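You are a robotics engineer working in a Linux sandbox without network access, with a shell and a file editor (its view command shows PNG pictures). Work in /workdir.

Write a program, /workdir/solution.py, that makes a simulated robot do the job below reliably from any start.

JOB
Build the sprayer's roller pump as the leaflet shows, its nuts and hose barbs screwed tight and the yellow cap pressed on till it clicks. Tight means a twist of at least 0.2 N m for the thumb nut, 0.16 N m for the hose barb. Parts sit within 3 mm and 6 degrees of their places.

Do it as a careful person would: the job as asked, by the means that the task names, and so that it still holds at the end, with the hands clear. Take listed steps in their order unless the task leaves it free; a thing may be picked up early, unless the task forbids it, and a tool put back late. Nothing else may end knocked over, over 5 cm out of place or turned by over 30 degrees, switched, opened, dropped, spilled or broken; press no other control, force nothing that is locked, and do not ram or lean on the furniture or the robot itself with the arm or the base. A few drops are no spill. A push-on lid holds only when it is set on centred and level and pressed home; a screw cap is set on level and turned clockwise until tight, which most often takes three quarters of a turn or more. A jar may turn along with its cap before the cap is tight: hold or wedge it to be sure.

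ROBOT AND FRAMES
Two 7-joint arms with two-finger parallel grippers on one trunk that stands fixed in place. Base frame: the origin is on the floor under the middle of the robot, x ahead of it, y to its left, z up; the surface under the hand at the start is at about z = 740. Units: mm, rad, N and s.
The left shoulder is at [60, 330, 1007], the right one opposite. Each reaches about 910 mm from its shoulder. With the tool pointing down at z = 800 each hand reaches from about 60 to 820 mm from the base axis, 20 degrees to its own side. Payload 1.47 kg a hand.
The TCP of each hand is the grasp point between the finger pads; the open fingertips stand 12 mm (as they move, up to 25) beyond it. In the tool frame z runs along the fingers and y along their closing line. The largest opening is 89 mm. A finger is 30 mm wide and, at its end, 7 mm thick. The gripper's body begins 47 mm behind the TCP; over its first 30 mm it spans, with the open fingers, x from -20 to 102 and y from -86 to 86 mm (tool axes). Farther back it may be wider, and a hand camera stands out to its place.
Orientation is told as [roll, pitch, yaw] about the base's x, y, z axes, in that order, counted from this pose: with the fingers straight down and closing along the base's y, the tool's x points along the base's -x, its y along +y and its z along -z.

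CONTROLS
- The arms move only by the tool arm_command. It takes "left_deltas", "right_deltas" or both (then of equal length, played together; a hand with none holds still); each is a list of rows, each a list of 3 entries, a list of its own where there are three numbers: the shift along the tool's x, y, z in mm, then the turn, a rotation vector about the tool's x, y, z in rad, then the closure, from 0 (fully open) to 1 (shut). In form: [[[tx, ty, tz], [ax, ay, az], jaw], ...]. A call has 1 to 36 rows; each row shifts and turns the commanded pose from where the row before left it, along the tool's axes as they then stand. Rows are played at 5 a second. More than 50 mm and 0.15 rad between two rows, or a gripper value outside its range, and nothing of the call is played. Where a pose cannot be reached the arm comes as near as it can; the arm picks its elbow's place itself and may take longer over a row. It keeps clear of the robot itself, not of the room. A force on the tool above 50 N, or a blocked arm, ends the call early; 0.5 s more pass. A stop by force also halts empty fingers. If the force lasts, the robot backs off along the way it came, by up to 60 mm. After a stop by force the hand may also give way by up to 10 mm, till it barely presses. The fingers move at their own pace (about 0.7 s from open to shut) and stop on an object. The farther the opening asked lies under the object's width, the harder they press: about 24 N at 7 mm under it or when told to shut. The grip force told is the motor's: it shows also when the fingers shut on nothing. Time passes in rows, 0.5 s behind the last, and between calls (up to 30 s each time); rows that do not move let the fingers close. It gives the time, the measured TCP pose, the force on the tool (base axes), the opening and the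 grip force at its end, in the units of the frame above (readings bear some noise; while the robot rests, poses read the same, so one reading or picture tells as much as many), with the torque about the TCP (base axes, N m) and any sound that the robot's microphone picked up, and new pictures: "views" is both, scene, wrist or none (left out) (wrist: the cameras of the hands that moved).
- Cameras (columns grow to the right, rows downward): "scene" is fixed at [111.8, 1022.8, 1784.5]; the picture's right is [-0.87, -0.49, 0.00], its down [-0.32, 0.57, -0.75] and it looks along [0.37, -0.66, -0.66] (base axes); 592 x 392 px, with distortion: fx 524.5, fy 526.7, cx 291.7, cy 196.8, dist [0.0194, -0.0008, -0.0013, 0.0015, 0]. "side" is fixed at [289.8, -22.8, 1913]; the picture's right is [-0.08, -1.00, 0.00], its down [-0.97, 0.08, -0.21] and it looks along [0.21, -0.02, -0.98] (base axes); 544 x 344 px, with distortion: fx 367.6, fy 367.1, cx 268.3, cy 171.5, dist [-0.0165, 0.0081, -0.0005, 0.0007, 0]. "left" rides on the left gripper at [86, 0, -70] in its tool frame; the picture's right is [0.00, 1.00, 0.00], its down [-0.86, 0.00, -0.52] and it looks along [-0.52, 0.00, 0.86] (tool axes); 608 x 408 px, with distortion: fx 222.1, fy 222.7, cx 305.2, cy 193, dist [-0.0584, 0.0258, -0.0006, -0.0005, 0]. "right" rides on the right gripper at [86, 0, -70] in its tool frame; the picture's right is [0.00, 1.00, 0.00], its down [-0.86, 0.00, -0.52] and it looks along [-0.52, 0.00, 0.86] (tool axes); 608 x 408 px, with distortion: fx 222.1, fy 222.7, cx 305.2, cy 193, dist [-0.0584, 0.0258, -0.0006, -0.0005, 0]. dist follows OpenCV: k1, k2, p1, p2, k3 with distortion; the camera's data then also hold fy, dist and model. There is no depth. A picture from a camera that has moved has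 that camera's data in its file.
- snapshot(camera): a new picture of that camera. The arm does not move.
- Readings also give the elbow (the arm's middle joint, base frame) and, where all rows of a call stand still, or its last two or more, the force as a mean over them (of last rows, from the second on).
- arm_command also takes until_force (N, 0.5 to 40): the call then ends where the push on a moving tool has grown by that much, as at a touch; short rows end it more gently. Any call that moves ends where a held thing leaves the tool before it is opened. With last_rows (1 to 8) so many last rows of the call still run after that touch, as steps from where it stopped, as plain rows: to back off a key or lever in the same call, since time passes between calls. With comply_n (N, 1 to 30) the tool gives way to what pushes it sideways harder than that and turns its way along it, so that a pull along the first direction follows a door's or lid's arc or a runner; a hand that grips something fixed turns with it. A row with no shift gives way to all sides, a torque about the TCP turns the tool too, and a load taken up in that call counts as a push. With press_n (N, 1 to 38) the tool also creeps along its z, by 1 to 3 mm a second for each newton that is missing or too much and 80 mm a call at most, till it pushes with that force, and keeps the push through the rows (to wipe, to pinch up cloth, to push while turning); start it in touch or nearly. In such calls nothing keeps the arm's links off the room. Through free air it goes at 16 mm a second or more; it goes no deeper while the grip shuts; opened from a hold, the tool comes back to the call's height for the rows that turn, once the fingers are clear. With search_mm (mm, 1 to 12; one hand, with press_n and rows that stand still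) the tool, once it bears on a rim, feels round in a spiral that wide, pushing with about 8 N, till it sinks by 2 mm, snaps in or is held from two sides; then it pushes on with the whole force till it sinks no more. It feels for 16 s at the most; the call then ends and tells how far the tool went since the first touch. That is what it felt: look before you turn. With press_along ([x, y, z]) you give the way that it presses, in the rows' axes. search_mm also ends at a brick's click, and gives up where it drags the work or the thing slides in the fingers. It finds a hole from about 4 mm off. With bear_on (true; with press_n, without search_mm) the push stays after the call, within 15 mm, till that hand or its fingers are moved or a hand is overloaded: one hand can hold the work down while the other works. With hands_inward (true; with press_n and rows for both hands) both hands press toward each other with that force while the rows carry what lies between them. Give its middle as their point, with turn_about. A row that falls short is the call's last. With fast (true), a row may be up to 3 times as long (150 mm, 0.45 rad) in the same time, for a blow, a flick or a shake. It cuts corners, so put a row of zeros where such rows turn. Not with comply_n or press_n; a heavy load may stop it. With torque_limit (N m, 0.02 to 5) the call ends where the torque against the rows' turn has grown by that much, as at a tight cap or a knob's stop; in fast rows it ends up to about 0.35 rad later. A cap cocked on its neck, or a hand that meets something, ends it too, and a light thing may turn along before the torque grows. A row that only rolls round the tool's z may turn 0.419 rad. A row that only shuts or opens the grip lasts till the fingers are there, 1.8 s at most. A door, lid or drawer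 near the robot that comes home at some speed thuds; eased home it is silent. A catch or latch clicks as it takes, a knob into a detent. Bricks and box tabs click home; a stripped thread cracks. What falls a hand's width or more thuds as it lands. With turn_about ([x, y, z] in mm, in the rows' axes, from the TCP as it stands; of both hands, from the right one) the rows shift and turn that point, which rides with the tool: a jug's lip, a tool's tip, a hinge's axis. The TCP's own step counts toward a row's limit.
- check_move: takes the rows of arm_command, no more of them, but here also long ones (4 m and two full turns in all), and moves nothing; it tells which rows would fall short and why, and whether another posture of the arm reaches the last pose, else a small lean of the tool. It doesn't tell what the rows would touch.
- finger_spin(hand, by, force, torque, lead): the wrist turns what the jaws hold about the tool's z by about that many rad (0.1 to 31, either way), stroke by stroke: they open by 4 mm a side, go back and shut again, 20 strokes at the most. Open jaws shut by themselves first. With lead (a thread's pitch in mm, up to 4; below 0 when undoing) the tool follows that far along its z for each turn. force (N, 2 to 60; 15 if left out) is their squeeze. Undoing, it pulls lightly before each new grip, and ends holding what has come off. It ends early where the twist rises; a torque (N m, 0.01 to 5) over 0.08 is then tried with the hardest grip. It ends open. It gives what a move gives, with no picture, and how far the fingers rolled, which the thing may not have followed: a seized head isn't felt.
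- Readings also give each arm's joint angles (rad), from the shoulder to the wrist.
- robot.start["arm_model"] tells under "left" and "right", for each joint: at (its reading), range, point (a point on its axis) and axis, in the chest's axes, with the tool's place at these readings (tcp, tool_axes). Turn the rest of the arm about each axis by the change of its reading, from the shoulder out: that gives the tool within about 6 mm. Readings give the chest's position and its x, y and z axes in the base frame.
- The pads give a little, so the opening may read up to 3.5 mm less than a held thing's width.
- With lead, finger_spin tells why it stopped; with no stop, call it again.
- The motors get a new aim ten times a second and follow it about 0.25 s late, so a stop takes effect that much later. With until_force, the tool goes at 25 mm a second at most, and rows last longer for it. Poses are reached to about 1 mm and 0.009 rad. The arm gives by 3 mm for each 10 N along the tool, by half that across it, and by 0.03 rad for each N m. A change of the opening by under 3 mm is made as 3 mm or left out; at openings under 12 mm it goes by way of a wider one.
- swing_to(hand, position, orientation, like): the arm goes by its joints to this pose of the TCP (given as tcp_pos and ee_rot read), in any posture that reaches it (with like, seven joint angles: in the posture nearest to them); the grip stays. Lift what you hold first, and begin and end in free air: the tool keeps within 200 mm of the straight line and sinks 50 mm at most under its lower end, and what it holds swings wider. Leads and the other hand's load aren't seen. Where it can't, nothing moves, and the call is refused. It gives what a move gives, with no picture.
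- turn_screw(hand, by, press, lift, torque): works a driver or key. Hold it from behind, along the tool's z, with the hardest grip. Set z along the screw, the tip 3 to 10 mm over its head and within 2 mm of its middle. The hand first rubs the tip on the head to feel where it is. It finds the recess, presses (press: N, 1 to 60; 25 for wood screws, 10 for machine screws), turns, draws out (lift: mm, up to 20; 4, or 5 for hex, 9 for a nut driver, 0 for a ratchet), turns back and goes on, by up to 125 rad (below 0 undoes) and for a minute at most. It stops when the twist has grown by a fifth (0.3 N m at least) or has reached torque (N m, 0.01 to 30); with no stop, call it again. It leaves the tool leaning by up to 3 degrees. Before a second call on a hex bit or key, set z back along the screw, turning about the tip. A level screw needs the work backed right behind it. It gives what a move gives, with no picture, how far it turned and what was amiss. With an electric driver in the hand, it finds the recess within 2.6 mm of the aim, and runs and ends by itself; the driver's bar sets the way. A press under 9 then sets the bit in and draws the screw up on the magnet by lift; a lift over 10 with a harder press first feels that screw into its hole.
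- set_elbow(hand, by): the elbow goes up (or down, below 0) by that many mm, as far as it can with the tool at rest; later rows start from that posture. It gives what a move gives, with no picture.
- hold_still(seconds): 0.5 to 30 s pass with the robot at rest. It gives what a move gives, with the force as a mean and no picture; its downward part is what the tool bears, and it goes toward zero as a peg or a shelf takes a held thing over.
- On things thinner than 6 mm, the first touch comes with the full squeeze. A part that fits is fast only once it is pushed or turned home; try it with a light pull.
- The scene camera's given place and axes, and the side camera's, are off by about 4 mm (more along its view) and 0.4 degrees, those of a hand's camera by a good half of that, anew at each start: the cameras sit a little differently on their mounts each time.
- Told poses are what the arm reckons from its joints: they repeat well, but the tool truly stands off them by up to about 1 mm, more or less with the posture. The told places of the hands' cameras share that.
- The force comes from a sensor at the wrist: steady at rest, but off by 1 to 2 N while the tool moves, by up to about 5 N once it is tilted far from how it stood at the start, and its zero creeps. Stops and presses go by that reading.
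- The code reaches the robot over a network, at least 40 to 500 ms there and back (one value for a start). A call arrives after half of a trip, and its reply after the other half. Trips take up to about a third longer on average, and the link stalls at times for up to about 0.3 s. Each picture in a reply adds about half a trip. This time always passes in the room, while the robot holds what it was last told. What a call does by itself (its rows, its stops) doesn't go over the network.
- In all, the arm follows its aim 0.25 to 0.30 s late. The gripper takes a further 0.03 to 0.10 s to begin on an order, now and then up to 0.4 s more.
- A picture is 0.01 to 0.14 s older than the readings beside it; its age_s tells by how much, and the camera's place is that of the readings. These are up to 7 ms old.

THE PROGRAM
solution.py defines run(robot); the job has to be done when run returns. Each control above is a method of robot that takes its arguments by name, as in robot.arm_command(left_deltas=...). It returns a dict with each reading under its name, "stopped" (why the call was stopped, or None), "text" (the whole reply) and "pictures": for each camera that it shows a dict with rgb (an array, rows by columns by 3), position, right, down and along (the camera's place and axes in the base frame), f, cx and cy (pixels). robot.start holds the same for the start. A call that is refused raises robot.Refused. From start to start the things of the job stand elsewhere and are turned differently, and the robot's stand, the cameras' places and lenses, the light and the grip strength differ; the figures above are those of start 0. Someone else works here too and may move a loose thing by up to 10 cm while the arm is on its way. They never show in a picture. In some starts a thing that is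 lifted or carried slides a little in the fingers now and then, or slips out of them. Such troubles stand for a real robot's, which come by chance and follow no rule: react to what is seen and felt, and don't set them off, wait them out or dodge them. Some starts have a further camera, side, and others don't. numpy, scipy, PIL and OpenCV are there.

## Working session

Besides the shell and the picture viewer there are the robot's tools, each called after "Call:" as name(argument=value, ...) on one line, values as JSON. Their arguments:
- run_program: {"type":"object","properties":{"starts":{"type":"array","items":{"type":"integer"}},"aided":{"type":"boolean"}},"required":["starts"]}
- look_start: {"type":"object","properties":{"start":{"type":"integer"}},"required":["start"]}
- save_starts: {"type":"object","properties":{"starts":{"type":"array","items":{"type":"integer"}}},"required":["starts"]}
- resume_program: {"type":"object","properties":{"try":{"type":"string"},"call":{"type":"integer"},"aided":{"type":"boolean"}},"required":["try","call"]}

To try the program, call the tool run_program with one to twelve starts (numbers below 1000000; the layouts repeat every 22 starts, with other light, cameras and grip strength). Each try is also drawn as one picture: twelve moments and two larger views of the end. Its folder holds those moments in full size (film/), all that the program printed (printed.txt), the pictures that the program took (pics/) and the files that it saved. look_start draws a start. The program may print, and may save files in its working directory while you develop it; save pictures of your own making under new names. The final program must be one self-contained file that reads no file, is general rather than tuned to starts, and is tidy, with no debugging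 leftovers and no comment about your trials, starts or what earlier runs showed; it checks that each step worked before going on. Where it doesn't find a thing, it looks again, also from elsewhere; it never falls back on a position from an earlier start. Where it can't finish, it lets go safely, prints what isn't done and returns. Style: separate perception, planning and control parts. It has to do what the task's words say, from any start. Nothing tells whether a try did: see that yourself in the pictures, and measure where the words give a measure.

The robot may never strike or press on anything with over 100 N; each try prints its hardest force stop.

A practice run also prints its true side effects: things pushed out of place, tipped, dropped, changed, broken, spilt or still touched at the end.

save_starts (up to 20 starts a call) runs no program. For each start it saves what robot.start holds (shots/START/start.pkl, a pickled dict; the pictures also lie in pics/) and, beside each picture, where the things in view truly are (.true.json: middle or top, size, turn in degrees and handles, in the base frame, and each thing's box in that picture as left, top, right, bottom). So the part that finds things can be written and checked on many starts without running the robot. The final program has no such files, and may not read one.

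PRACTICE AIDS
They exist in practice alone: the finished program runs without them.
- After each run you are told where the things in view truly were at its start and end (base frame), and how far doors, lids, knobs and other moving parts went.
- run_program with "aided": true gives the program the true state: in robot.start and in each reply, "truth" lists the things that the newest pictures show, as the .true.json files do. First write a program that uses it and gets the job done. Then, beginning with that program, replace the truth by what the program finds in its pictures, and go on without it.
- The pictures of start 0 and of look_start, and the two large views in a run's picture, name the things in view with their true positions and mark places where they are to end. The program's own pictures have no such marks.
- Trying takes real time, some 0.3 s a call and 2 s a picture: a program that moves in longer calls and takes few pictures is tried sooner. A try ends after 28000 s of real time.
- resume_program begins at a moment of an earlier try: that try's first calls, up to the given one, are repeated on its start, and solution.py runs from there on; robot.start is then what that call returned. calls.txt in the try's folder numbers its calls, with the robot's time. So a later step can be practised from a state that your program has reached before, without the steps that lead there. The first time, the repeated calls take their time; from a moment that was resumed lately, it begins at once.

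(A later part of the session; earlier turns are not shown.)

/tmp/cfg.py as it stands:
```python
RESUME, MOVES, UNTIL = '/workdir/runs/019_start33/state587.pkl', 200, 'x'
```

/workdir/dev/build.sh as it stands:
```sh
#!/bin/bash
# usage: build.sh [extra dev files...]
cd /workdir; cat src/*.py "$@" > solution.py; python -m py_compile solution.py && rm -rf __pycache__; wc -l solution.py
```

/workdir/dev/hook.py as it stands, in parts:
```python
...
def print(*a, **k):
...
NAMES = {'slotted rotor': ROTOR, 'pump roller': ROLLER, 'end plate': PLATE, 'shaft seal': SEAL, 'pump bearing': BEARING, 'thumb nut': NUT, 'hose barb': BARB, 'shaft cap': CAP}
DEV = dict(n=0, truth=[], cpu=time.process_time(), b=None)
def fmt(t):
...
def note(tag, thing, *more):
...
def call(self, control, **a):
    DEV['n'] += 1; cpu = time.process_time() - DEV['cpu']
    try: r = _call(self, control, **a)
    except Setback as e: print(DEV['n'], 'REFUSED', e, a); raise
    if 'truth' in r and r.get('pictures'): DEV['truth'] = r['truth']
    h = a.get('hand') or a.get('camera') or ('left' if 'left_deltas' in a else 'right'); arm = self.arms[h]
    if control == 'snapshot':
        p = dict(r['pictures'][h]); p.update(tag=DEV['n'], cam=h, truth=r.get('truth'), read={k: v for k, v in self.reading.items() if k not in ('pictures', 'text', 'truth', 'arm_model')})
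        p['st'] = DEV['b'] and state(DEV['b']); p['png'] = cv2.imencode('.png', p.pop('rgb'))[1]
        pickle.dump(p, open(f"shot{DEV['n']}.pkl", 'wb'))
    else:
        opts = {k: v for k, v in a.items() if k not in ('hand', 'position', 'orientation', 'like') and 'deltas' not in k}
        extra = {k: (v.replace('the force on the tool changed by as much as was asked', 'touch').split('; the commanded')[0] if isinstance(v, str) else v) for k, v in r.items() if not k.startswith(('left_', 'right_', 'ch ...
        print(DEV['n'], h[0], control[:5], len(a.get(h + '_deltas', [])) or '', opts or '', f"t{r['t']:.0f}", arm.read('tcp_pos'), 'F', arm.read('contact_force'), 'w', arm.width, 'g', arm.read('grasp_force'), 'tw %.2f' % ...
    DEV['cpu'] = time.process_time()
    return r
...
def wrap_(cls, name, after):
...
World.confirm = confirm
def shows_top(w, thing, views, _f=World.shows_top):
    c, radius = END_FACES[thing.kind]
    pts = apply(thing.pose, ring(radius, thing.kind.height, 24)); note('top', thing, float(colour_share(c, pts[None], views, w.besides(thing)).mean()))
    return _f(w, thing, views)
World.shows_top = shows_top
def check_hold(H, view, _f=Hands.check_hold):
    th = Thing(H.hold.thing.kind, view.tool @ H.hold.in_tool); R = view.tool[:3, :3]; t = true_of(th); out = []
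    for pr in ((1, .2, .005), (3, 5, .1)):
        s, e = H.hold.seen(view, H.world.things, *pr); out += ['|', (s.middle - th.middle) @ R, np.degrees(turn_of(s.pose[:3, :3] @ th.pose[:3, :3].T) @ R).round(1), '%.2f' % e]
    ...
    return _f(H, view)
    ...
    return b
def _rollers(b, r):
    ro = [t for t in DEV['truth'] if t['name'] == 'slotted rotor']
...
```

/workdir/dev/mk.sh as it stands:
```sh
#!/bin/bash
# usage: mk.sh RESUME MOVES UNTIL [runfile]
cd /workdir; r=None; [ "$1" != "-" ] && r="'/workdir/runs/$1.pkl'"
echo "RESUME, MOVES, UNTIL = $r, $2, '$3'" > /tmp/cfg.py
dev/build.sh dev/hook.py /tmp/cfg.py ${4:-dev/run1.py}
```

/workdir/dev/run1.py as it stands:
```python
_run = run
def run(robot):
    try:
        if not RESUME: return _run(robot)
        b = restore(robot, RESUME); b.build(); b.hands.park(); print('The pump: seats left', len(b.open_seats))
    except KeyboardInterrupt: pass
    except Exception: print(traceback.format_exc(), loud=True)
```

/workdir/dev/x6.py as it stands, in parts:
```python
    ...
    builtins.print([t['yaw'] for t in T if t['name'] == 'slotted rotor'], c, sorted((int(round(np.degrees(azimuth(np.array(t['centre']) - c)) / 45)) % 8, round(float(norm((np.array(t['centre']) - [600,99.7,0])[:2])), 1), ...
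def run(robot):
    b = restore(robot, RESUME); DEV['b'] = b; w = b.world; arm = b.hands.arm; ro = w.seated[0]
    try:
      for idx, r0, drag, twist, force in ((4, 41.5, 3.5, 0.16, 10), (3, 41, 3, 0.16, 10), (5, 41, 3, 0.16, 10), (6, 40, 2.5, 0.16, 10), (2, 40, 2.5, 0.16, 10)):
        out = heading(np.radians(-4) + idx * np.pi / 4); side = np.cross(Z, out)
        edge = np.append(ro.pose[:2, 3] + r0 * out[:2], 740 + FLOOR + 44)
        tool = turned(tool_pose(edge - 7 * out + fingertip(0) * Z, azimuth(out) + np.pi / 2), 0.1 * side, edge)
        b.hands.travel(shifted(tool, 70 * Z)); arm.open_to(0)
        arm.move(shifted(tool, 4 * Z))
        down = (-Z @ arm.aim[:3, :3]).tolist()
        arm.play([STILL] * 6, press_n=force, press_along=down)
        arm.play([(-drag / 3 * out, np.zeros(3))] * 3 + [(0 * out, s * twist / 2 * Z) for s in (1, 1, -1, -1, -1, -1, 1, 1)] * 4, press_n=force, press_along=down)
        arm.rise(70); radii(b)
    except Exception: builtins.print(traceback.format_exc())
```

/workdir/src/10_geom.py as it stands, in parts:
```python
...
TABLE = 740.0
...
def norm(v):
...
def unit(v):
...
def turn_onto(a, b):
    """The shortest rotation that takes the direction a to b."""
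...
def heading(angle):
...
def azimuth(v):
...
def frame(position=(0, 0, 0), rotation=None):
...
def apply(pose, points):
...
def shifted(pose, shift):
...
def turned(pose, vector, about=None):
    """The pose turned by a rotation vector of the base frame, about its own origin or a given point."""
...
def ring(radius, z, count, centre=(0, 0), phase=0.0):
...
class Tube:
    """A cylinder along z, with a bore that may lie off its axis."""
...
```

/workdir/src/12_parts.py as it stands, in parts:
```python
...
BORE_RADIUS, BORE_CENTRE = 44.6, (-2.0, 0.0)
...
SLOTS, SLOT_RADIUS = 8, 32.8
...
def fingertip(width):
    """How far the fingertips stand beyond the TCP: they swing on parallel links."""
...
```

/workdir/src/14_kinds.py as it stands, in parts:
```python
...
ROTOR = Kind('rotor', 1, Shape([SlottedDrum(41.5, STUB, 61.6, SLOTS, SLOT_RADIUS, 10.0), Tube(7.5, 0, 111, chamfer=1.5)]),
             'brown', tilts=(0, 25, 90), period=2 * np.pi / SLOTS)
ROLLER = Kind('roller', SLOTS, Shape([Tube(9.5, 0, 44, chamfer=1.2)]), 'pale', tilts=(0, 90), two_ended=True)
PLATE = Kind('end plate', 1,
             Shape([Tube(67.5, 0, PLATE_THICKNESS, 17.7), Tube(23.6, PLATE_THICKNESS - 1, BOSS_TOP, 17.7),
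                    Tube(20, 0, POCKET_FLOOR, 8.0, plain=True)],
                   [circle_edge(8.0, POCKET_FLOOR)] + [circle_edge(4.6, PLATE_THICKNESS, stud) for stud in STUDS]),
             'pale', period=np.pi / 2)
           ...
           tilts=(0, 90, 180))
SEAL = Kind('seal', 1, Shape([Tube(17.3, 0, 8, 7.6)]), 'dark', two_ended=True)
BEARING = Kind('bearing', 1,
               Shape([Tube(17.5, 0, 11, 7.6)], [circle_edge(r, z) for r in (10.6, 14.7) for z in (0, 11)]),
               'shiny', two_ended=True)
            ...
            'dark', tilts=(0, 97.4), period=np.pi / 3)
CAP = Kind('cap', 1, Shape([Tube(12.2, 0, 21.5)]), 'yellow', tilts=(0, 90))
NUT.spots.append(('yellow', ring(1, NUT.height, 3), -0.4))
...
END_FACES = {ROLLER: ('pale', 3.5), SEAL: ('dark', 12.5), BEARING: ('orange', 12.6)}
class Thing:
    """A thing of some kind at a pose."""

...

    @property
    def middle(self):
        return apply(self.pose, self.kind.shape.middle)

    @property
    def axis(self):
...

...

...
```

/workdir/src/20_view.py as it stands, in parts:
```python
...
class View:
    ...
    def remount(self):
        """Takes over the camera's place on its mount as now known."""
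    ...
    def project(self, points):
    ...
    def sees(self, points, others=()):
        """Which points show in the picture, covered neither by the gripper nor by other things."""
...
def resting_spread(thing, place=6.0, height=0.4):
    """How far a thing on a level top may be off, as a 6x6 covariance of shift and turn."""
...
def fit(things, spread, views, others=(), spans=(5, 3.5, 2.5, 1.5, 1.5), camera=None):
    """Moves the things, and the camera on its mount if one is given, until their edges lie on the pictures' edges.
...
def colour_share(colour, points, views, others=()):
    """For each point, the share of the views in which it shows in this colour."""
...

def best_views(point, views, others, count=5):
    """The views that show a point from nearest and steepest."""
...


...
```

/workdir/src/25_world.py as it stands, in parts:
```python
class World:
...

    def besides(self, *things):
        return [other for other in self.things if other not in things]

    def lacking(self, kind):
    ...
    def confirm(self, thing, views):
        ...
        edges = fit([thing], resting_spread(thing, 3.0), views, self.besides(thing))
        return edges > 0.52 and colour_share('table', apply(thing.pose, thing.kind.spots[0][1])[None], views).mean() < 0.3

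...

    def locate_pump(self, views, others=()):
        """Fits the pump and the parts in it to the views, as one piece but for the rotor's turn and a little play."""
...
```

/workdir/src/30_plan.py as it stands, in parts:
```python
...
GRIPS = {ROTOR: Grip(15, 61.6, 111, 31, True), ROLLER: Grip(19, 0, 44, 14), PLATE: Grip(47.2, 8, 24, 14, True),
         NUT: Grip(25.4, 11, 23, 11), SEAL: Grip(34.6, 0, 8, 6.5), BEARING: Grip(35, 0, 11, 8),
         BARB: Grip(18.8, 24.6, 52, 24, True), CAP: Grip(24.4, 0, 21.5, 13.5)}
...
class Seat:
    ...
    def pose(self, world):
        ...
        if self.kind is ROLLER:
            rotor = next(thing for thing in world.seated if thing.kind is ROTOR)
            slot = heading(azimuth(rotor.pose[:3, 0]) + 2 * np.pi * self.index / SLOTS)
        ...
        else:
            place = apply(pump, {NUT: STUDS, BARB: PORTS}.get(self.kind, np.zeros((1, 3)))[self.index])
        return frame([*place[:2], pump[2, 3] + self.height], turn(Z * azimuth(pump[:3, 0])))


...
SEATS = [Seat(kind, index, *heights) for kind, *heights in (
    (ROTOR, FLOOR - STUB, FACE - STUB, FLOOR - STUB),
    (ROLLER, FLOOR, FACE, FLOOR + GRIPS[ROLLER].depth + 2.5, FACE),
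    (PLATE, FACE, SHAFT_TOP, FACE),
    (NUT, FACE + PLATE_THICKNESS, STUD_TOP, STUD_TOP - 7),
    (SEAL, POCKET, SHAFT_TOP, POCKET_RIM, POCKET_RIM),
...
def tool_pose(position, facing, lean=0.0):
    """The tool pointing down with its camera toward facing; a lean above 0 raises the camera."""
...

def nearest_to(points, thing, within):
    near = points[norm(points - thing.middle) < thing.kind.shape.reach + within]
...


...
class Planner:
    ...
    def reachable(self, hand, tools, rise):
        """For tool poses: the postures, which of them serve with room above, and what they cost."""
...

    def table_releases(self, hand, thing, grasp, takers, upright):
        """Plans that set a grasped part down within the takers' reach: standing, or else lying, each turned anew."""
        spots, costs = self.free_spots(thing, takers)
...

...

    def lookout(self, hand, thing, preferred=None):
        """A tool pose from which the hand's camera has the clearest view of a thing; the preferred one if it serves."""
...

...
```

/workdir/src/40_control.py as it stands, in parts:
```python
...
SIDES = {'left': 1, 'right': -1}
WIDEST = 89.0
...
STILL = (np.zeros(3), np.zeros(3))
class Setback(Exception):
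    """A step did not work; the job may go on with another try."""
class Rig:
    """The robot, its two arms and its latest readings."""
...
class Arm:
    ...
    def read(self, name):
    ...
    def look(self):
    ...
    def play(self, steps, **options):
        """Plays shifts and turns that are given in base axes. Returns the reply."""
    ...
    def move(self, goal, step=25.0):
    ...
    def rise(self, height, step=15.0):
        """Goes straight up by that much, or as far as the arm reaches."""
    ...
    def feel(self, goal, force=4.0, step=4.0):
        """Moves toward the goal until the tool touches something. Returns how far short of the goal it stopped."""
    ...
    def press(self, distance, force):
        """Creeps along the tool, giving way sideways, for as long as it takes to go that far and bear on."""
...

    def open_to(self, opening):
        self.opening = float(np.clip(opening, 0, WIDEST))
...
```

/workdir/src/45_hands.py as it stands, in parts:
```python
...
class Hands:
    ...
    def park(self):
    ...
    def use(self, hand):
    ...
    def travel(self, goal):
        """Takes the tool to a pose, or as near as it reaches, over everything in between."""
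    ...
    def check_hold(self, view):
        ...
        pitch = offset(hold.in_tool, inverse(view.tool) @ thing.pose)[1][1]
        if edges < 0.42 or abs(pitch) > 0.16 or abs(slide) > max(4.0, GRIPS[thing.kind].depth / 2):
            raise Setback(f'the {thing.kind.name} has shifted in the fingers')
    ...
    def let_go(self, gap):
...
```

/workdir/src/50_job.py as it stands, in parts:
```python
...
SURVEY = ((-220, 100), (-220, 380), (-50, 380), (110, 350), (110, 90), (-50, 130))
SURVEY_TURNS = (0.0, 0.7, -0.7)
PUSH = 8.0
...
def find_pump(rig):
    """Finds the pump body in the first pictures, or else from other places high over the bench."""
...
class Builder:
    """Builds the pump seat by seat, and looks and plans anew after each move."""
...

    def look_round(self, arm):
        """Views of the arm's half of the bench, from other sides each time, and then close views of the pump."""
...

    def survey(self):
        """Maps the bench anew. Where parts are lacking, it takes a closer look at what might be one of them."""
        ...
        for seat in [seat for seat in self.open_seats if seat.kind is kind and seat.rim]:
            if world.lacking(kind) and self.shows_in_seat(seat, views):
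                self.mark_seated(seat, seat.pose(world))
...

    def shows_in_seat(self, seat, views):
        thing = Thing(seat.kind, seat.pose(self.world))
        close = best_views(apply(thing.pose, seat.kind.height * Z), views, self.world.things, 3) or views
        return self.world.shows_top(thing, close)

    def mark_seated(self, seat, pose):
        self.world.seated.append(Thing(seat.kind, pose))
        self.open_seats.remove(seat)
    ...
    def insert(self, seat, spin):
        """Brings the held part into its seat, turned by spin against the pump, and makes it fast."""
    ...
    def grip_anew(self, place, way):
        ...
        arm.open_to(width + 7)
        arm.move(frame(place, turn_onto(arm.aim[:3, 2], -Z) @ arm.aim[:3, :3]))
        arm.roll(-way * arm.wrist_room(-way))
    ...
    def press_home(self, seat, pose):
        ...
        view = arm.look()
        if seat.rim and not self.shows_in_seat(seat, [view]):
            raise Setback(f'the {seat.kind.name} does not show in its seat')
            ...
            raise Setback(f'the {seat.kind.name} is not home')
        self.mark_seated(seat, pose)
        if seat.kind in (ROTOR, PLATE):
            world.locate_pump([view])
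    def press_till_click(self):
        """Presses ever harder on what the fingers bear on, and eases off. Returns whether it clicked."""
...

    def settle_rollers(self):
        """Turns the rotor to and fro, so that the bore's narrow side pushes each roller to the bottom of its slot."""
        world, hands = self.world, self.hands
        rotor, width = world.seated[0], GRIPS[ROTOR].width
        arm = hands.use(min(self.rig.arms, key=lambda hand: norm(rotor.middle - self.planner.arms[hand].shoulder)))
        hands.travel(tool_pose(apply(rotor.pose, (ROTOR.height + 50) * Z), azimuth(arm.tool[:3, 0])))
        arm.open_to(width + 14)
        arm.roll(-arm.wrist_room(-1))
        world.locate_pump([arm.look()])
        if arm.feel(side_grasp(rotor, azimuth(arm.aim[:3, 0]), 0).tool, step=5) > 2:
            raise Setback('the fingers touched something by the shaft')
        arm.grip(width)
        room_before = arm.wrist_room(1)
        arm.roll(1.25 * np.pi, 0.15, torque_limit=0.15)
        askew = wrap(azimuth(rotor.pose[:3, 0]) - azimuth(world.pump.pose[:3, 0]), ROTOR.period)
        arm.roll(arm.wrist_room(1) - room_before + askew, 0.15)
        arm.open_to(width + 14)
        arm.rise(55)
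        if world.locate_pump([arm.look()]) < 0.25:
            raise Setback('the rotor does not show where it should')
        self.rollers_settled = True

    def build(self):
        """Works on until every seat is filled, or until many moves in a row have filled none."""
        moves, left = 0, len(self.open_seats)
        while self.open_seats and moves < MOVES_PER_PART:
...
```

View /tmp/a.png

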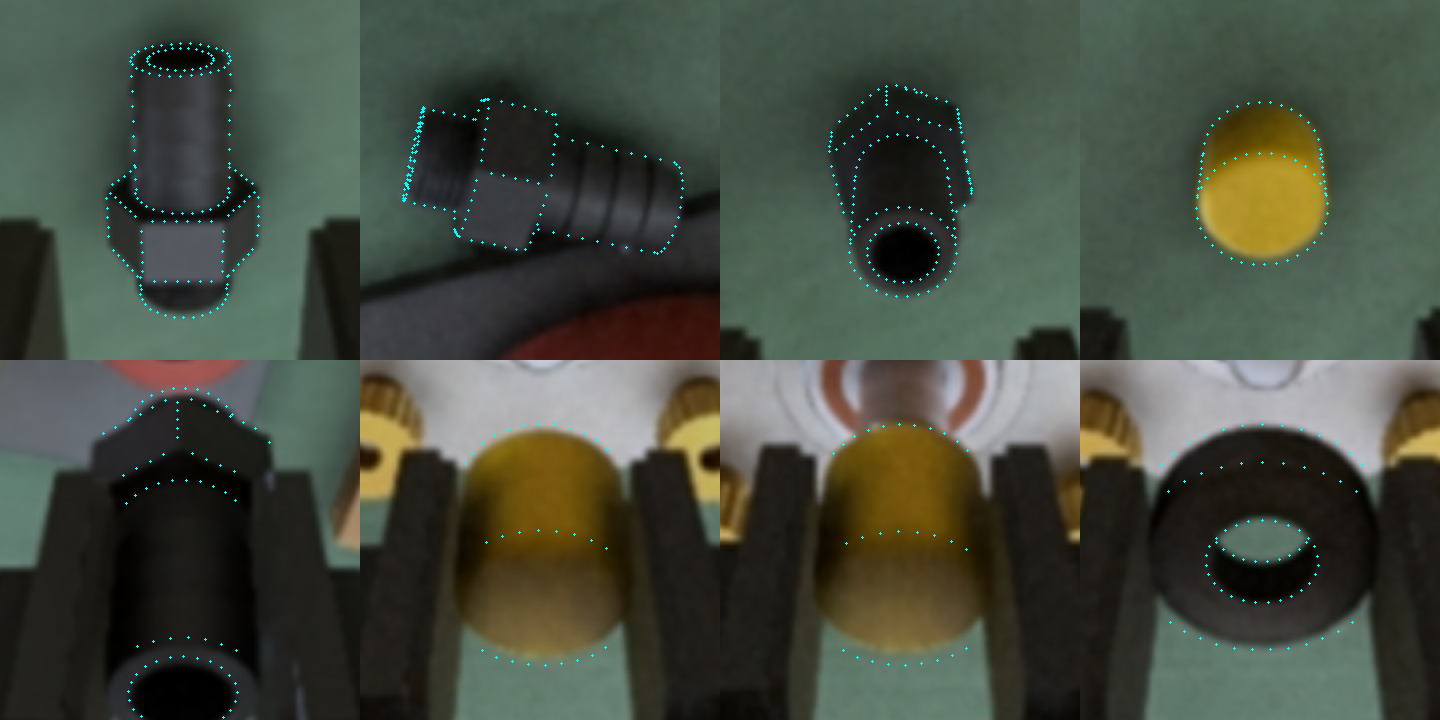

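```bash
cd /workdir && cat > dev/ed.py <<'E'
def sub(f,a,b,n=1):
    s=open(f).read(); assert s.count(a)>=1,(f,a); assert n!=1 or s.count(a)==1,(f,a,s.count(a)); open(f,'w').write(s.replace(a,b))
def between(f,a,b,new):
    s=open(f).read(); assert s.count(a)==1,(f,a,s.count(a)); i=s.index(a); j=s.index(b,i+len(a)) if b else len(s); open(f,'w').write(s[:i]+new+s[j:])
R='/workdir/'
G,S,K,V,W,P,C,H,J=[R+'src/'+n+'.py' for n in '10_geom 12_parts 14_kinds 20_view 25_world 30_plan 40_control 45_hands 50_job'.split()]; D=R+'dev/hook.py'
E
python - <<'E'
exec(open('/workdir/dev/ed.py').read())
sub(K,"Tube(17.3, 0, 8, 7.6)","Tube(17.3, 0, 8, 7.6, chamfer=0.8)")
sub(K,"Tube(12.2, 0, 21.5)","Tube(12.2, 0, 21.5, chamfer=1.2)")
sub(V,'''def best_views(''','''def bright_disc(centre, radius, view, others):
    """The middle of a bright level disc within a few mm of a point; None if too little of its rim shows."""
    spokes = ring(1, 0, 36)
    spokes = spokes[view.sees(centre + (radius + 1) * spokes + 2 * Z, others)]
    if len(spokes) < 24:
        return None
    centres = centre + np.array([(x, y, 0) for x, y in itertools.product(np.linspace(-4.5, 4.5, 37), repeat=2)])
    inner, outer = (cv2.remap(view.image[..., 1], view.project(centres[:, None] + r * spokes).astype(np.float32), None,
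                              cv2.INTER_LINEAR) for r in (radius - 0.6, radius + 0.6))
    return centres[(inner - outer).mean(axis=1).argmax()]


def best_views(''')
between(W,"        return edges > 0.52","    def locate_pump",'''        bare = colour_share('table', apply(thing.pose, thing.kind.spots[0][1])[None], views).mean()
        return edges > 0.4 and bare < 0.2

    def end_face_share(self, thing, views):
        """How much of a sunken part's end face shows in its colour; what is hidden counts half."""
        colour, radius = END_FACES[thing.kind]
        points = apply(thing.pose, ring(radius, thing.kind.height, 24))
        return colour_share(colour, points[None], views, self.besides(thing)).mean()

    def locate_rollers(self, views):
        """Finds where each seated roller stands in its slot."""
        offsets = {thing: [] for thing in self.seated if thing.kind is ROLLER}
        for view in views:
            self.locate_pump([view])
            for roller, seen in offsets.items():
                top = bright_disc(apply(roller.pose, ROLLER.height * Z), 8.2, view, [self.pump, self.rotor])
                seen += [] if top is None else [top - self.rotor.middle]
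        for roller, seen in offsets.items():
            if seen:
                roller.pose[:2, 3] = (self.rotor.middle + np.median(seen, axis=0))[:2]

''')
sub(W,'''    def besides(self''','''    @property
    def rotor(self):
        return next(thing for thing in self.seated if thing.kind is ROTOR)

    def besides(self''')
between(P,"            rotor = next(thing for thing in world.seated","        else:\n            place = apply(pump",'''            rotor = world.rotor.pose
            slot = heading(azimuth(rotor[:3, 0]) + 2 * np.pi * self.index / SLOTS)
            widest = BORE_RADIUS - GRIPS[ROLLER].width / 2 + slot @ pump[:3, :2] @ BORE_CENTRE
            place = rotor[:3, 3] + slot * min((SLOT_RADIUS - 0.5 + widest) / 2, SLOT_RADIUS + 0.4)
''')
sub(P,'''    def lookout(self''','''    def roller_push(self, roller):
        """The hand and tool pose that set a long edge of the shut fingertips across the outer half of a roller's top."""
        outward = unit((roller.middle - self.world.rotor.middle) * [1, 1, 0])
        edge = apply(roller.pose, ROLLER.height * Z) + 4.5 * outward
        tools = [turned(tool_pose(edge - 7 * outward + fingertip(0) * Z, azimuth(outward) + side * np.pi / 2),
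                        0.1 * np.cross(Z, outward), edge) for side in (-1, 1)]
        choices = []
        for hand in self.arms:
            _, fine, strain = self.reachable(hand, tools, 60)
            choices += [(cost, hand, tool) for cost, tool in zip(strain + 10 * ~fine, tools)]
        return min(choices, key=lambda choice: choice[0])[1:]

    def lookout(self''')
sub(C,'''    def open_to(self''','''    def wring(self, drag, force):
        """Presses straight down, drags sideways, and twists to and fro there."""
        options = dict(press_n=force, press_along=(-Z @ self.aim[:3, :3]).tolist())
        twists = [(np.zeros(3), way * 0.08 * Z) for way in (1, 1, -1, -1, -1, -1, 1, 1)]
        self.play([STILL] * 6, **options)
        self.play([(drag / 3, np.zeros(3))] * 3 + twists * 4, **options)

    def open_to(self''')
sub(H,"if edges < 0.42 or abs(pitch) > 0.16 or","if edges < 0.35 or abs(pitch) > 0.2 or")
s=open(H).read()+'''
    def stand_clear(self):
        """Sets down what is still held right where it is, and parks."""
        arm = self.arm
        if self.hold:
            arm.feel(shifted(arm.tool, (TABLE - arm.tip_height) * Z))
            self.let_go(6)
            arm.rise(60)
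        self.park()
'''
open(H,'w').write(s)
between(J,"    def look_round(self, arm):","    def survey(self):",'''    def look_from(self, poses):
        views = []
        for pose in poses:
            self.hands.travel(pose)
            if self.hands.arm.opening < WIDEST:
                self.hands.arm.open_to(WIDEST)
            views.append(self.hands.arm.look())
        return views

    def look_at_pump(self):
        """Close views of the pump from four sides."""
        base = self.world.pump.pose[:3, 3]
        bearing = azimuth(base - self.hands.arm.kinematics.shoulder)
        return self.look_from(tool_pose(base + 160 * Z, bearing + (quarter + 2.5) * np.pi / 2) for quarter in range(4))

    def look_round(self, arm):
        """Views of the arm's half of the bench, from other sides each time, and of the pump.

        The first views of the pump also tell how the camera sits on its mount.
        """
        pump, side = self.world.pump, SIDES[arm.hand]
        facing = side * SURVEY_TURNS[self.surveys % len(SURVEY_TURNS)]
        wide = self.look_from(tool_pose(pump.pose[:3, 3] + [x, side * y, 220], facing, 0.4) for x, y in SURVEY)
        close = self.look_at_pump()
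        if not self.surveys:
            pump.pose[2, 3] = TABLE
            fit([pump], resting_spread(pump, height=0.05), close, spans=(7, 5, 4, 3, 2, 1.5, 1.5), camera=arm.camera)
            for view in wide:
                view.remount()
        return wide + close

''')
sub(J,"world.lacking(kind) and self.shows_in_seat(seat, views):","world.lacking(kind) and self.shows_in_seat(seat, views) > 0.65:")
between(J,"    def shows_in_seat","    def mark_seated",'''    def shows_in_seat(self, seat, views):
        """From 0 if the views show the seat empty to 1 if they show the part sunk into it."""
        thing = Thing(seat.kind, seat.pose(self.world))
        close = best_views(apply(thing.pose, (seat.kind.height + 2) * Z), views, [self.world.rotor], 3) or views
        return self.world.end_face_share(thing, close)

''')
between(J,"        if seat.rim and not self.shows_in_seat(seat, [view]):","        self.mark_seated(seat, pose)\n        if seat.kind in",'''        if seat.rim and self.shows_in_seat(seat, [view]) < 0.35:
            raise Setback(f'the {seat.kind.name} does not show in its seat')
        arm.open_to(19 if seat.kind in (PLATE, SEAL, BEARING) else 0)
        level = world.pump.pose[2, 3] + seat.top
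        arm.move(upright(arm.aim, np.append(pose[:2, 3], level + fingertip(arm.width) + 10)))
        arm.press(12, PUSH)
        clicked = seat.kind is not CAP or (arm.tip_height > level - 3 and self.press_till_click())
        excess = arm.tip_height - level
        arm.rise(30)
        if excess < -3:
            raise Setback(f'the {seat.kind.name} is not in its seat')
        if excess > 2.5 or not clicked:
            world.loose.append(Thing(seat.kind, shifted(pose, excess * Z)))
            raise Setback(f'the {seat.kind.name} is not home')
''')
sub(J,"arm.move(frame(place, turn_onto(arm.aim[:3, 2], -Z) @ arm.aim[:3, :3]))","arm.move(upright(arm.aim, place))")
sub(P,'''def nearest_to(''','''def upright(tool, position):
    """The tool at a position, turned the shortest way to point straight down."""
    return frame(position, turn_onto(tool[:3, 2], -Z) @ tool[:3, :3])


def nearest_to(''')
s=open(P).read(); i=s.index('def table_releases'); s=s[:i]+s[i:].replace('upright','standing'); open(P,'w').write(s)
between(J,"    def settle_rollers(self):","    def build(self):",'''    def settle_rollers(self):
        """Checks the rollers before the plate covers them, and walks those back that bounced outward in their slots."""
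        world, hands = self.world, self.hands
        for _ in range(4):
            views = self.look_at_pump()
            world.locate_rollers(views)
            for seat in [seat for seat in SEATS if seat.kind is ROLLER and self.shows_in_seat(seat, views) < 0.35]:
                world.seated.remove(min(world.seated, key=lambda thing: norm(thing.pose - seat.pose(world))[:3].sum()))
                self.open_seats.insert(0, seat)
                raise Setback('a slot is empty')
            inward = {thing: (world.rotor.middle - thing.middle) * [1, 1, 0] for thing in world.seated}
            strays = [thing for thing in inward if norm(inward[thing]) > SLOT_RADIUS + 2.4]
            if not strays:
                break
            for roller in strays:
                hand, tool = self.planner.roller_push(roller)
                arm = hands.use(hand)
                hands.travel(shifted(tool, 65 * Z))
                arm.open_to(0)
                arm.move(shifted(tool, 4 * Z))
                arm.wring(3 * unit(inward[roller]), 10)
                arm.rise(65)
        self.rollers_settled = True

''')
between(J,"def run(robot):",None,'''def run(robot):
    rig, open_seats = Rig(robot), SEATS
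    try:
        builder = Builder(rig, find_pump(rig))
        open_seats = builder.open_seats
        try:
            builder.build()
        finally:
            builder.hands.stand_clear()
    except Setback as setback:
        print(f'Stopped: {setback}.')
    if open_seats:
        print('Not done:', ', '.join(f'{seat.kind.name} {seat.index + 1}' for seat in open_seats))
    else:
        print('The pump is built.')
''')
sub(J,'''                world.seated.remove(min(world.seated, key=lambda thing: norm(thing.pose - seat.pose(world))[:3].sum()))
''','''                place = seat.pose(world)[:3, 3]
                world.seated.remove(min(world.seated, key=lambda thing: norm(thing.pose[:3, 3] - place)))
''')
between(D,"def shows_top(","def check_hold",'''wrap_(World, 'end_face_share', lambda w, r, thing, views: note('top', thing, float(r)))
''')
between(D,"def _rollers(b, r):",None,'''def _rollers(w, r, v):
    ro = [t for t in DEV['truth'] if t['name'] == 'slotted rotor']; f = lambda d: (int(round(np.degrees(azimuth(d)) / 45)) % 8, round(float(norm(d[:2])), 1))
    print('   # radii', [a for _, a in sorted(f(t.middle - w.rotor.middle) for t in w.seated if t.kind is ROLLER)], fmt(w.rotor),
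          *([ro[0]['yaw'], [a for _, a in sorted(f(np.array(t['centre']) - ro[0]['centre']) for t in DEV['truth'] if t['name'] == 'pump roller')]] if ro else []))
wrap_(World, 'locate_rollers', _rollers)
''')
sub(D,'''    if 'truth' in r and r.get('pictures'): DEV['truth'] = r['truth']
''','''    if 'truth' in r and r.get('pictures'):
        for t in r['truth']:
            old = DEV.setdefault('all', [])
            if DEV['n'] > 60 and not any(o['name'] == t['name'] and norm(np.subtract(o['centre'], t['centre'])) < 5 for o in old) and not (DEV['b'] and DEV['b'].hands.hold and NAMES[t['name']] is DEV['b'].hands.hold.thing.kind and norm(DEV['b'].hands.arm.tool[:3, 3] - t['centre']) < 70):
                if not (DEV['b'] and any(norm(k.middle - t['centre']) < 8 for k in DEV['b'].world.things)): print('   # TRUE NEW', DEV['n'], t['name'], t['centre'], t['tilt'])
            old.append(t) if not any(o['name'] == t['name'] and norm(np.subtract(o['centre'], t['centre'])) < 5 for o in old) else None
        DEV['truth'] = r['truth']
''')
sub(D,"b.build(); b.hands.park()","b.build(); b.hands.stand_clear()")
E
dev/mk.sh - 200 x; grep -n "upright" src/*.py | cut -c1-140
```

```text
2161 solution.py
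src/20_view.py:166:    upright = abs(thing.axis[2]) > 0.99
src/20_view.py:167:    if not upright or thing.kind.period:
src/20_view.py:169:    if not upright:
src/30_plan.py:117:def upright(tool, position):
src/50_job.py:177:        arm.move(upright(arm.aim, place))
src/50_job.py:203:        arm.move(upright(arm.aim, np.append(pose[:2, 3], level + fingertip(arm.width) + 10)))Traceback (most recent call last):
  File "<stdin>", line 207, in <module>
  File "<string>", line 2, in sub
AssertionError: ('/workdir/dev/hook.py', 'b.build(); b.hands.park()')
```

```bash
cd /workdir && sed -i 's/b.hands.park()/b.hands.stand_clear()/' dev/run1.py && sed -i '160,172s/upright/standing/' src/20_view.py && dev/mk.sh - 200 x && cat > dev/sum.sh <<'E'
#!/bin/bash
# usage: sum.sh NNN
cd /workdir
for r in runs/$1_start*; do echo "== $r"; grep -n -E "Setback|Stopped|Not done|The pump|Traceback|Error|TRUE NEW|radii|stopped in.*force on the tool (is|was)|REFUSED" $r/log.txt | sed 's/  */ /g' | cut -c1-${2:-170}; done
E
chmod +x dev/sum.sh
```

```text
2161 solution.py
```

Call:
run_program(starts=[23,24,25,26,27,28], aided=true)

```text
start 23: the program ran to its end; ended at 1484 s after 832 calls; force stops 0; side effects: none; picture: runs/025_start23/film.png
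truly, at the start (base frame, mm): slotted rotor middle [726.0, 123.0, 795.0], turned -98.0 degrees; pump roller middle [388.0, 45.0, 762.0], turned 23.0 degrees; pump roller middle [465.0, -301.0, 762.0], turned -54.0 degrees; pump roller middle [442.0, -37.0, 762.0], turned -46.0 degrees; pump roller middle [738.0, -176.0, 762.0], turned 15.0 degrees; pump roller middle [467.0, 5.0, 762.0], turned 58.0 degrees; pump roller middle [675.0, -223.0, 762.0], turned 102.0 degrees; pump roller middle [352.0, -16.0, 762.0], turned -25.0 degrees; pump roller middle [417.0, -151.0, 762.0], turned 38.0 degrees; end plate middle [613.0, 466.0, 752.0], turned 66.0 degrees; shaft seal middle [474.0, 114.0, 744.0], turned 65.0 degrees; pump bearing middle [721.0, 324.0, 745.0], turned 177.0 degrees; thumb nut middle [748.0, 265.0, 751.0], turned 43.0 degrees; thumb nut middle [422.0, -239.0, 751.0], turned 135.0 degrees; thumb nut middle [754.0, -7.0, 751.0], turned -147.0 degrees; thumb nut middle [684.0, -149.0, 751.0], turned -8.0 degrees
truly, at the end (base frame, mm): slotted rotor middle [600.0, 100.0, 808.0], turned -90.0 degrees; pump roller middle [624.0, 123.0, 792.0], turned 101.0 degrees; pump roller middle [568.0, 100.0, 792.0], turned -34.0 degrees; pump roller middle [634.0, 100.0, 792.0], turned 19.0 degrees; pump roller middle [577.0, 123.0, 792.0], turned 138.0 degrees; pump roller middle [624.0, 76.0, 792.0], turned 57.0 degrees; pump roller middle [600.0, 134.0, 792.0], turned -38.0 degrees; pump roller middle [577.0, 77.0, 792.0], turned 130.0 degrees; end plate middle [601.0, 100.0, 827.0], turned 0.0 degrees; shaft seal middle [600.0, 100.0, 827.0], turned -60.0 degrees; pump bearing middle [600.0, 100.0, 836.0], turned 150.0 degrees; thumb nut middle [559.0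, 141.0, 834.0], turned -22.0 degrees; thumb nut middle [641.0, 141.0, 834.0], turned 175.0 degrees; thumb nut middle [641.0, 59.0, 834.0], turned -136.0 degrees; thumb nut middle [559.0, 59.0, 834.0], turned 15.0 degrees; hose barb middle [600.0, 0.0, 811.0], turned -62.0 degrees
436 Setback: the fingers missed the thumb nut.
687 Setback: swing_to was refused: it found no way there; nothing moved.
832 The pump is built.

start 24: the program ran to its end; ended at 1540 s after 926 calls; force stops 0; side effects: none; picture: runs/025_start24/film.png
truly, at the start (base frame, mm): slotted rotor middle [700.0, 205.0, 795.0], turned -78.0 degrees; pump roller middle [483.0, 38.0, 762.0], turned 95.0 degrees; pump roller middle [426.0, -331.0, 762.0], turned -58.0 degrees; pump roller middle [771.0, -225.0, 762.0], turned -70.0 degrees; pump roller middle [764.0, -175.0, 762.0], turned 13.0 degrees; pump roller middle [817.0, -198.0, 762.0], turned -168.0 degrees; pump roller middle [719.0, -41.0, 762.0], turned 45.0 degrees; pump roller middle [501.0, -30.0, 762.0], turned 50.0 degrees; pump roller middle [672.0, -76.0, 762.0], turned 63.0 degrees; end plate middle [379.0, 414.0, 752.0], turned -157.0 degrees; shaft seal middle [685.0, 323.0, 744.0], turned -137.0 degrees; pump bearing middle [591.0, 449.0, 745.0], turned -114.0 degrees; thumb nut middle [421.0, 116.0, 751.0], turned -128.0 degrees; thumb nut middle [369.0, -94.0, 751.0], turned -160.0 degrees; thumb nut middle [600.0, -331.0, 751.0], turned -8.0 degrees; thumb nut middle [724.0, 83.0, 751.0], turned 140.0 degrees
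truly, at the end (base frame, mm): slotted rotor middle [600.0, 100.0, 808.0], turned -90.0 degrees; pump roller middle [634.0, 100.0, 792.0], turned 94.0 degrees; pump roller middle [600.0, 134.0, 792.0], turned -56.0 degrees; pump roller middle [577.0, 77.0, 792.0], turned 30.0 degrees; pump roller middle [624.0, 77.0, 792.0], turned 146.0 degrees; pump roller middle [600.0, 67.0, 792.0], turned 56.0 degrees; pump roller middle [623.0, 122.0, 792.0], turned 125.0 degrees; pump roller middle [567.0, 100.0, 792.0], turned 64.0 degrees; end plate middle [600.0, 100.0, 827.0], turned -179.0 degrees; shaft seal middle [600.0, 100.0, 827.0], turned -164.0 degrees; pump bearing middle [600.0, 100.0, 836.0], turned -151.0 degrees; thumb nut middle [641.0, 141.0, 834.0], turned -115.0 degrees; thumb nut middle [559.0, 141.0, 834.0], turned -137.0 degrees; thumb nut middle [559.0, 59.0, 834.0], turned 32.0 degrees; thumb nut middle [641.0, 59.0, 834.0], turned 118.0 degrees; hose barb middle [600.0, 0.0, 811.0], turned -65.0 degrees
711 Setback: the fingers missed the hose barb.
926 The pump is built.

start 25: the program ran to its end; ended at 1559 s after 964 calls; force stops 0; side effects: none; picture: runs/025_start25/film.png
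truly, at the start (base frame, mm): slotted rotor middle [428.0, 292.0, 792.0], turned -167.0 degrees; pump roller middle [657.0, -178.0, 762.0], turned 48.0 degrees; pump roller middle [709.0, -231.0, 762.0], turned -75.0 degrees; pump roller middle [414.0, -67.0, 762.0], turned -100.0 degrees; pump roller middle [633.0, -301.0, 762.0], turned 96.0 degrees; pump roller middle [474.0, -190.0, 762.0], turned 129.0 degrees; pump roller middle [433.0, -300.0, 762.0], turned -5.0 degrees; pump roller middle [883.0, -169.0, 762.0], turned 3.0 degrees; pump roller middle [734.0, 5.0, 762.0], turned 45.0 degrees; end plate middle [654.0, 488.0, 752.0], turned -153.0 degrees; shaft seal middle [675.0, 242.0, 744.0], turned 23.0 degrees; pump bearing middle [531.0, 275.0, 745.0], turned -84.0 degrees; thumb nut middle [652.0, -252.0, 751.0], turned -61.0 degrees; thumb nut middle [383.0, -194.0, 751.0], turned -34.0 degrees; thumb nut middle [744.0, -292.0, 751.0], turned 25.0 degrees; thumb nut middle [737.0, -171.0, 751.0], turned -177.0 degrees
truly, at the end (base frame, mm): slotted rotor middle [600.0, 50.0, 808.0], turned 90.0 degrees; pump roller middle [576.0, 74.0, 792.0], turned 8.0 degrees; pump roller middle [567.0, 50.0, 792.0], turned -59.0 degrees; pump roller middle [624.0, 26.0, 792.0], turned -83.0 degrees; pump roller middle [600.0, 83.0, 792.0], turned 170.0 degrees; pump roller middle [633.0, 50.0, 792.0], turned 135.0 degrees; pump roller middle [624.0, 74.0, 792.0], turned 19.0 degrees; pump roller middle [576.0, 26.0, 792.0], turned 79.0 degrees; pump roller middle [601.0, 15.0, 792.0], turned 61.0 degrees; end plate middle [601.0, 50.0, 827.0], turned 90.0 degrees; shaft seal middle [600.0, 50.0, 827.0], turned -57.0 degrees; pump bearing middle [600.0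, 50.0, 836.0], turned -43.0 degrees; thumb nut middle [559.0, 91.0, 834.0], turned -36.0 degrees; thumb nut middle [641.0, 91.0, 834.0], turned -6.0 degrees; thumb nut middle [559.0, 9.0, 834.0], turned 50.0 degrees; thumb nut middle [641.0, 9.0, 834.0], turned -152.0 degrees
53 Setback: the rotor has shifted in the fingers.
61 Setback: the rotor is not where it was.
733 Setback: the fingers missed the bearing.
964 The pump is built.

start 26: the program ran to its end; ended at 2213 s after 1265 calls; force stops 0; side effects: none; picture: runs/025_start26/film.png
truly, at the start (base frame, mm): slotted rotor middle [454.0, 77.0, 795.0], turned -22.0 degrees; pump roller middle [697.0, -206.0, 762.0], turned 97.0 degrees; pump roller middle [454.0, -204.0, 762.0], turned -78.0 degrees; pump roller middle [729.0, -280.0, 762.0], turned 67.0 degrees; pump roller middle [450.0, -65.0, 762.0], turned -66.0 degrees; pump roller middle [521.0, -120.0, 762.0], turned 17.0 degrees; pump roller middle [756.0, -173.0, 762.0], turned 147.0 degrees; pump roller middle [477.0, -359.0, 762.0], turned -16.0 degrees; pump roller middle [522.0, -256.0, 762.0], turned 127.0 degrees; end plate middle [521.0, 393.0, 752.0], turned -55.0 degrees; shaft seal middle [862.0, 350.0, 744.0], turned -99.0 degrees; pump bearing middle [771.0, 296.0, 745.0], turned 76.0 degrees; thumb nut middle [593.0, -454.0, 751.0], turned 91.0 degrees; thumb nut middle [762.0, -429.0, 751.0], turned -63.0 degrees; thumb nut middle [406.0, -286.0, 751.0], turned -156.0 degrees; thumb nut middle [773.0, 39.0, 751.0], turned 31.0 degrees
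truly, at the end (base frame, mm): slotted rotor middle [650.0, -1.0, 808.0], turned 1.0 degrees; pump roller middle [651.0, -35.0, 792.0], turned 138.0 degrees; pump roller middle [626.0, 23.0, 792.0], turned -44.0 degrees; pump roller middle [674.0, -23.0, 792.0], turned 48.0 degrees; pump roller middle [674.0, 23.0, 792.0], turned 9.0 degrees; pump roller middle [650.0, 32.0, 792.0], turned -3.0 degrees; pump roller middle [683.0, -1.0, 792.0], turned 113.0 degrees; pump roller middle [617.0, -1.0, 792.0], turned 9.0 degrees; pump roller middle [626.0, -26.0, 792.0], turned 143.0 degrees; end plate middle [651.0, -1.0, 827.0], turned -90.0 degrees; shaft seal middle [862.0, 350.0, 744.0], turned -99.0 degrees; pump bearing middle [771.0, 296.0, 745.0], turned 76.0 degrees; thumb nut middle [709.0, -270.0, 752.0], turned 144.0 degrees; thumb nut middle [609.0, 41.0, 834.0], turned -56.0 degrees; thumb nut middle [691.0, 41.0, 834.0], turned -132.0 degrees; thumb nut middle [609.0, -41.0, 834.0], turned 11.0 degrees
357 Setback: the fingers missed the thumb nut.
411 Setback: the right arm did not get there: stopped (right hand): the held thing left the tool; the commanded pose is now the measured one.
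1265 Not done: thumb nut 4, seal 1, bearing 1, hose barb 1, hose barb 2, cap 1

start 27: the program ran to its end; ended at 1669 s after 826 calls; force stops 0; side effects: none; picture: runs/025_start27/film.png
truly, at the start (base frame, mm): slotted rotor middle [653.0, 356.0, 792.0], turned 26.0 degrees; pump roller middle [728.0, -15.0, 762.0], turned 168.0 degrees; pump roller middle [644.0, -215.0, 762.0], turned -131.0 degrees; pump roller middle [444.0, 87.0, 762.0], turned 51.0 degrees; pump roller middle [424.0, -153.0, 762.0], turned -25.0 degrees; pump roller middle [482.0, -248.0, 762.0], turned 4.0 degrees; pump roller middle [663.0, -61.0, 762.0], turned -106.0 degrees; pump roller middle [711.0, 157.0, 762.0], turned 21.0 degrees; pump roller middle [647.0, -131.0, 762.0], turned 47.0 degrees; end plate middle [615.0, 554.0, 752.0], turned 59.0 degrees; shaft seal middle [367.0, 237.0, 744.0], turned 64.0 degrees; pump bearing middle [733.0, 299.0, 745.0], turned -23.0 degrees; thumb nut middle [314.0, -26.0, 751.0], turned -34.0 degrees; thumb nut middle [413.0, -7.0, 751.0], turned -82.0 degrees; thumb nut middle [823.0, -225.0, 751.0], turned -18.0 degrees; thumb nut middle [767.0, -303.0, 751.0], turned 163.0 degrees
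truly, at the end (base frame, mm): slotted rotor middle [600.0, 100.0, 808.0], turned 1.0 degrees; pump roller middle [601.0, 66.0, 792.0], turned -152.0 degrees; pump roller middle [577.0, 123.0, 792.0], turned -152.0 degrees; pump roller middle [634.0, 100.0, 792.0], turned 3.0 degrees; pump roller middle [600.0, 132.0, 792.0], turned 7.0 degrees; pump roller middle [577.0, 74.0, 792.0], turned -109.0 degrees; pump roller middle [624.0, 124.0, 792.0], turned 7.0 degrees; pump roller middle [566.0, 99.0, 792.0], turned 65.0 degrees; end plate middle [601.0, 100.0, 827.0], turned 0.0 degrees; pump bearing middle [601.0, 100.0, 836.0], turned -64.0 degrees; thumb nut middle [641.0, 141.0, 834.0], turned 8.0 degrees; thumb nut middle [559.0, 141.0, 834.0], turned -59.0 degrees; thumb nut middle [641.0, 59.0, 834.0], turned -8.0 degrees; thumb nut middle [559.0, 59.0, 834.0], turned -170.0 degrees; hose barb middle [600.0, 0.0, 811.0], turned 101.0 degrees; hose barb middle [600.0, 200.0, 811.0], turned 130.0 degrees
826 The pump is built.

start 28: the program ran to its end; ended at 2504 s after 1304 calls; force stops 0; side effects: none; picture: runs/025_start28/film.png
truly, at the start (base frame, mm): slotted rotor middle [374.0, 275.0, 795.0], turned 172.0 degrees; pump roller middle [679.0, -72.0, 762.0], turned 151.0 degrees; pump roller middle [481.0, -46.0, 762.0], turned -151.0 degrees; pump roller middle [643.0, -237.0, 762.0], turned -68.0 degrees; pump roller middle [777.0, -270.0, 762.0], turned 32.0 degrees; pump roller middle [474.0, 249.0, 762.0], turned -99.0 degrees; pump roller middle [753.0, 186.0, 762.0], turned -41.0 degrees; pump roller middle [788.0, -149.0, 762.0], turned -12.0 degrees; pump roller middle [729.0, 113.0, 762.0], turned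 42.0 degrees; end plate middle [582.0, 611.0, 752.0], turned 66.0 degrees; shaft seal middle [816.0, 524.0, 744.0], turned 32.0 degrees; pump bearing middle [911.0, 455.0, 745.0], turned 77.0 degrees; thumb nut middle [749.0, -98.0, 751.0], turned 93.0 degrees; thumb nut middle [595.0, -215.0, 751.0], turned -128.0 degrees; thumb nut middle [690.0, -10.0, 751.0], turned 96.0 degrees; thumb nut middle [656.0, -146.0, 751.0], turned 133.0 degrees
truly, at the end (base frame, mm): slotted rotor middle [601.0, 200.0, 808.0], turned -180.0 degrees; pump roller middle [577.0, 176.0, 792.0], turned -116.0 degrees; pump roller middle [601.0, 233.0, 792.0], turned -85.0 degrees; pump roller middle [633.0, 200.0, 792.0], turned 46.0 degrees; pump roller middle [601.0, 166.0, 792.0], turned 41.0 degrees; pump roller middle [624.0, 223.0, 792.0], turned -93.0 degrees; pump roller middle [567.0, 199.0, 792.0], turned -9.0 degrees; pump roller middle [624.0, 177.0, 792.0], turned 14.0 degrees; pump roller middle [578.0, 223.0, 792.0], turned 50.0 degrees; end plate middle [601.0, 199.0, 827.0], turned 0.0 degrees; shaft seal middle [816.0, 524.0, 744.0], turned 32.0 degrees; pump bearing middle [911.0, 455.0, 745.0], turned 77.0 degrees; thumb nut middle [559.0, 241.0, 834.0], turned 175.0 degrees; thumb nut middle [559.0, 159.0, 834.0], turned -102.0 degrees; thumb nut middle [720.0, 27.0, 751.0], turned -171.0 degrees; thumb nut middle [641.0, 241.0, 834.0], turned -158.0 degrees
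51 Setback: the left arm did not get there: stopped in row 5 (left hand): the held thing left the tool; the commanded pose is now the measured one.
335 Setback: the right arm did not get there: stopped (right hand): the held thing left the tool; the commanded pose is now the measured one.
473 Setback: the left arm did not get there: stopped in row 3 (left hand): the held thing left the tool; the commanded pose is now the measured one.
679 Setback: the right arm did not get there: stopped (right hand): the held thing left the tool; the commanded pose is now the measured one.
681 Setback: the right arm did not get there: it fell short.
840 Setback: there is no way to fetch the thumb nut.
891 Setback: the fingers missed the thumb nut.
1025 Setback: the fingers missed the thumb nut.
1117 Setback: the fingers missed the thumb nut.
1168 Setback: the fingers missed the thumb nut.
1219 Setback: the fingers missed the thumb nut.
1304 Not done: thumb nut 4, seal 1, bearing 1, hose barb 1, hose barb 2, cap 1
```

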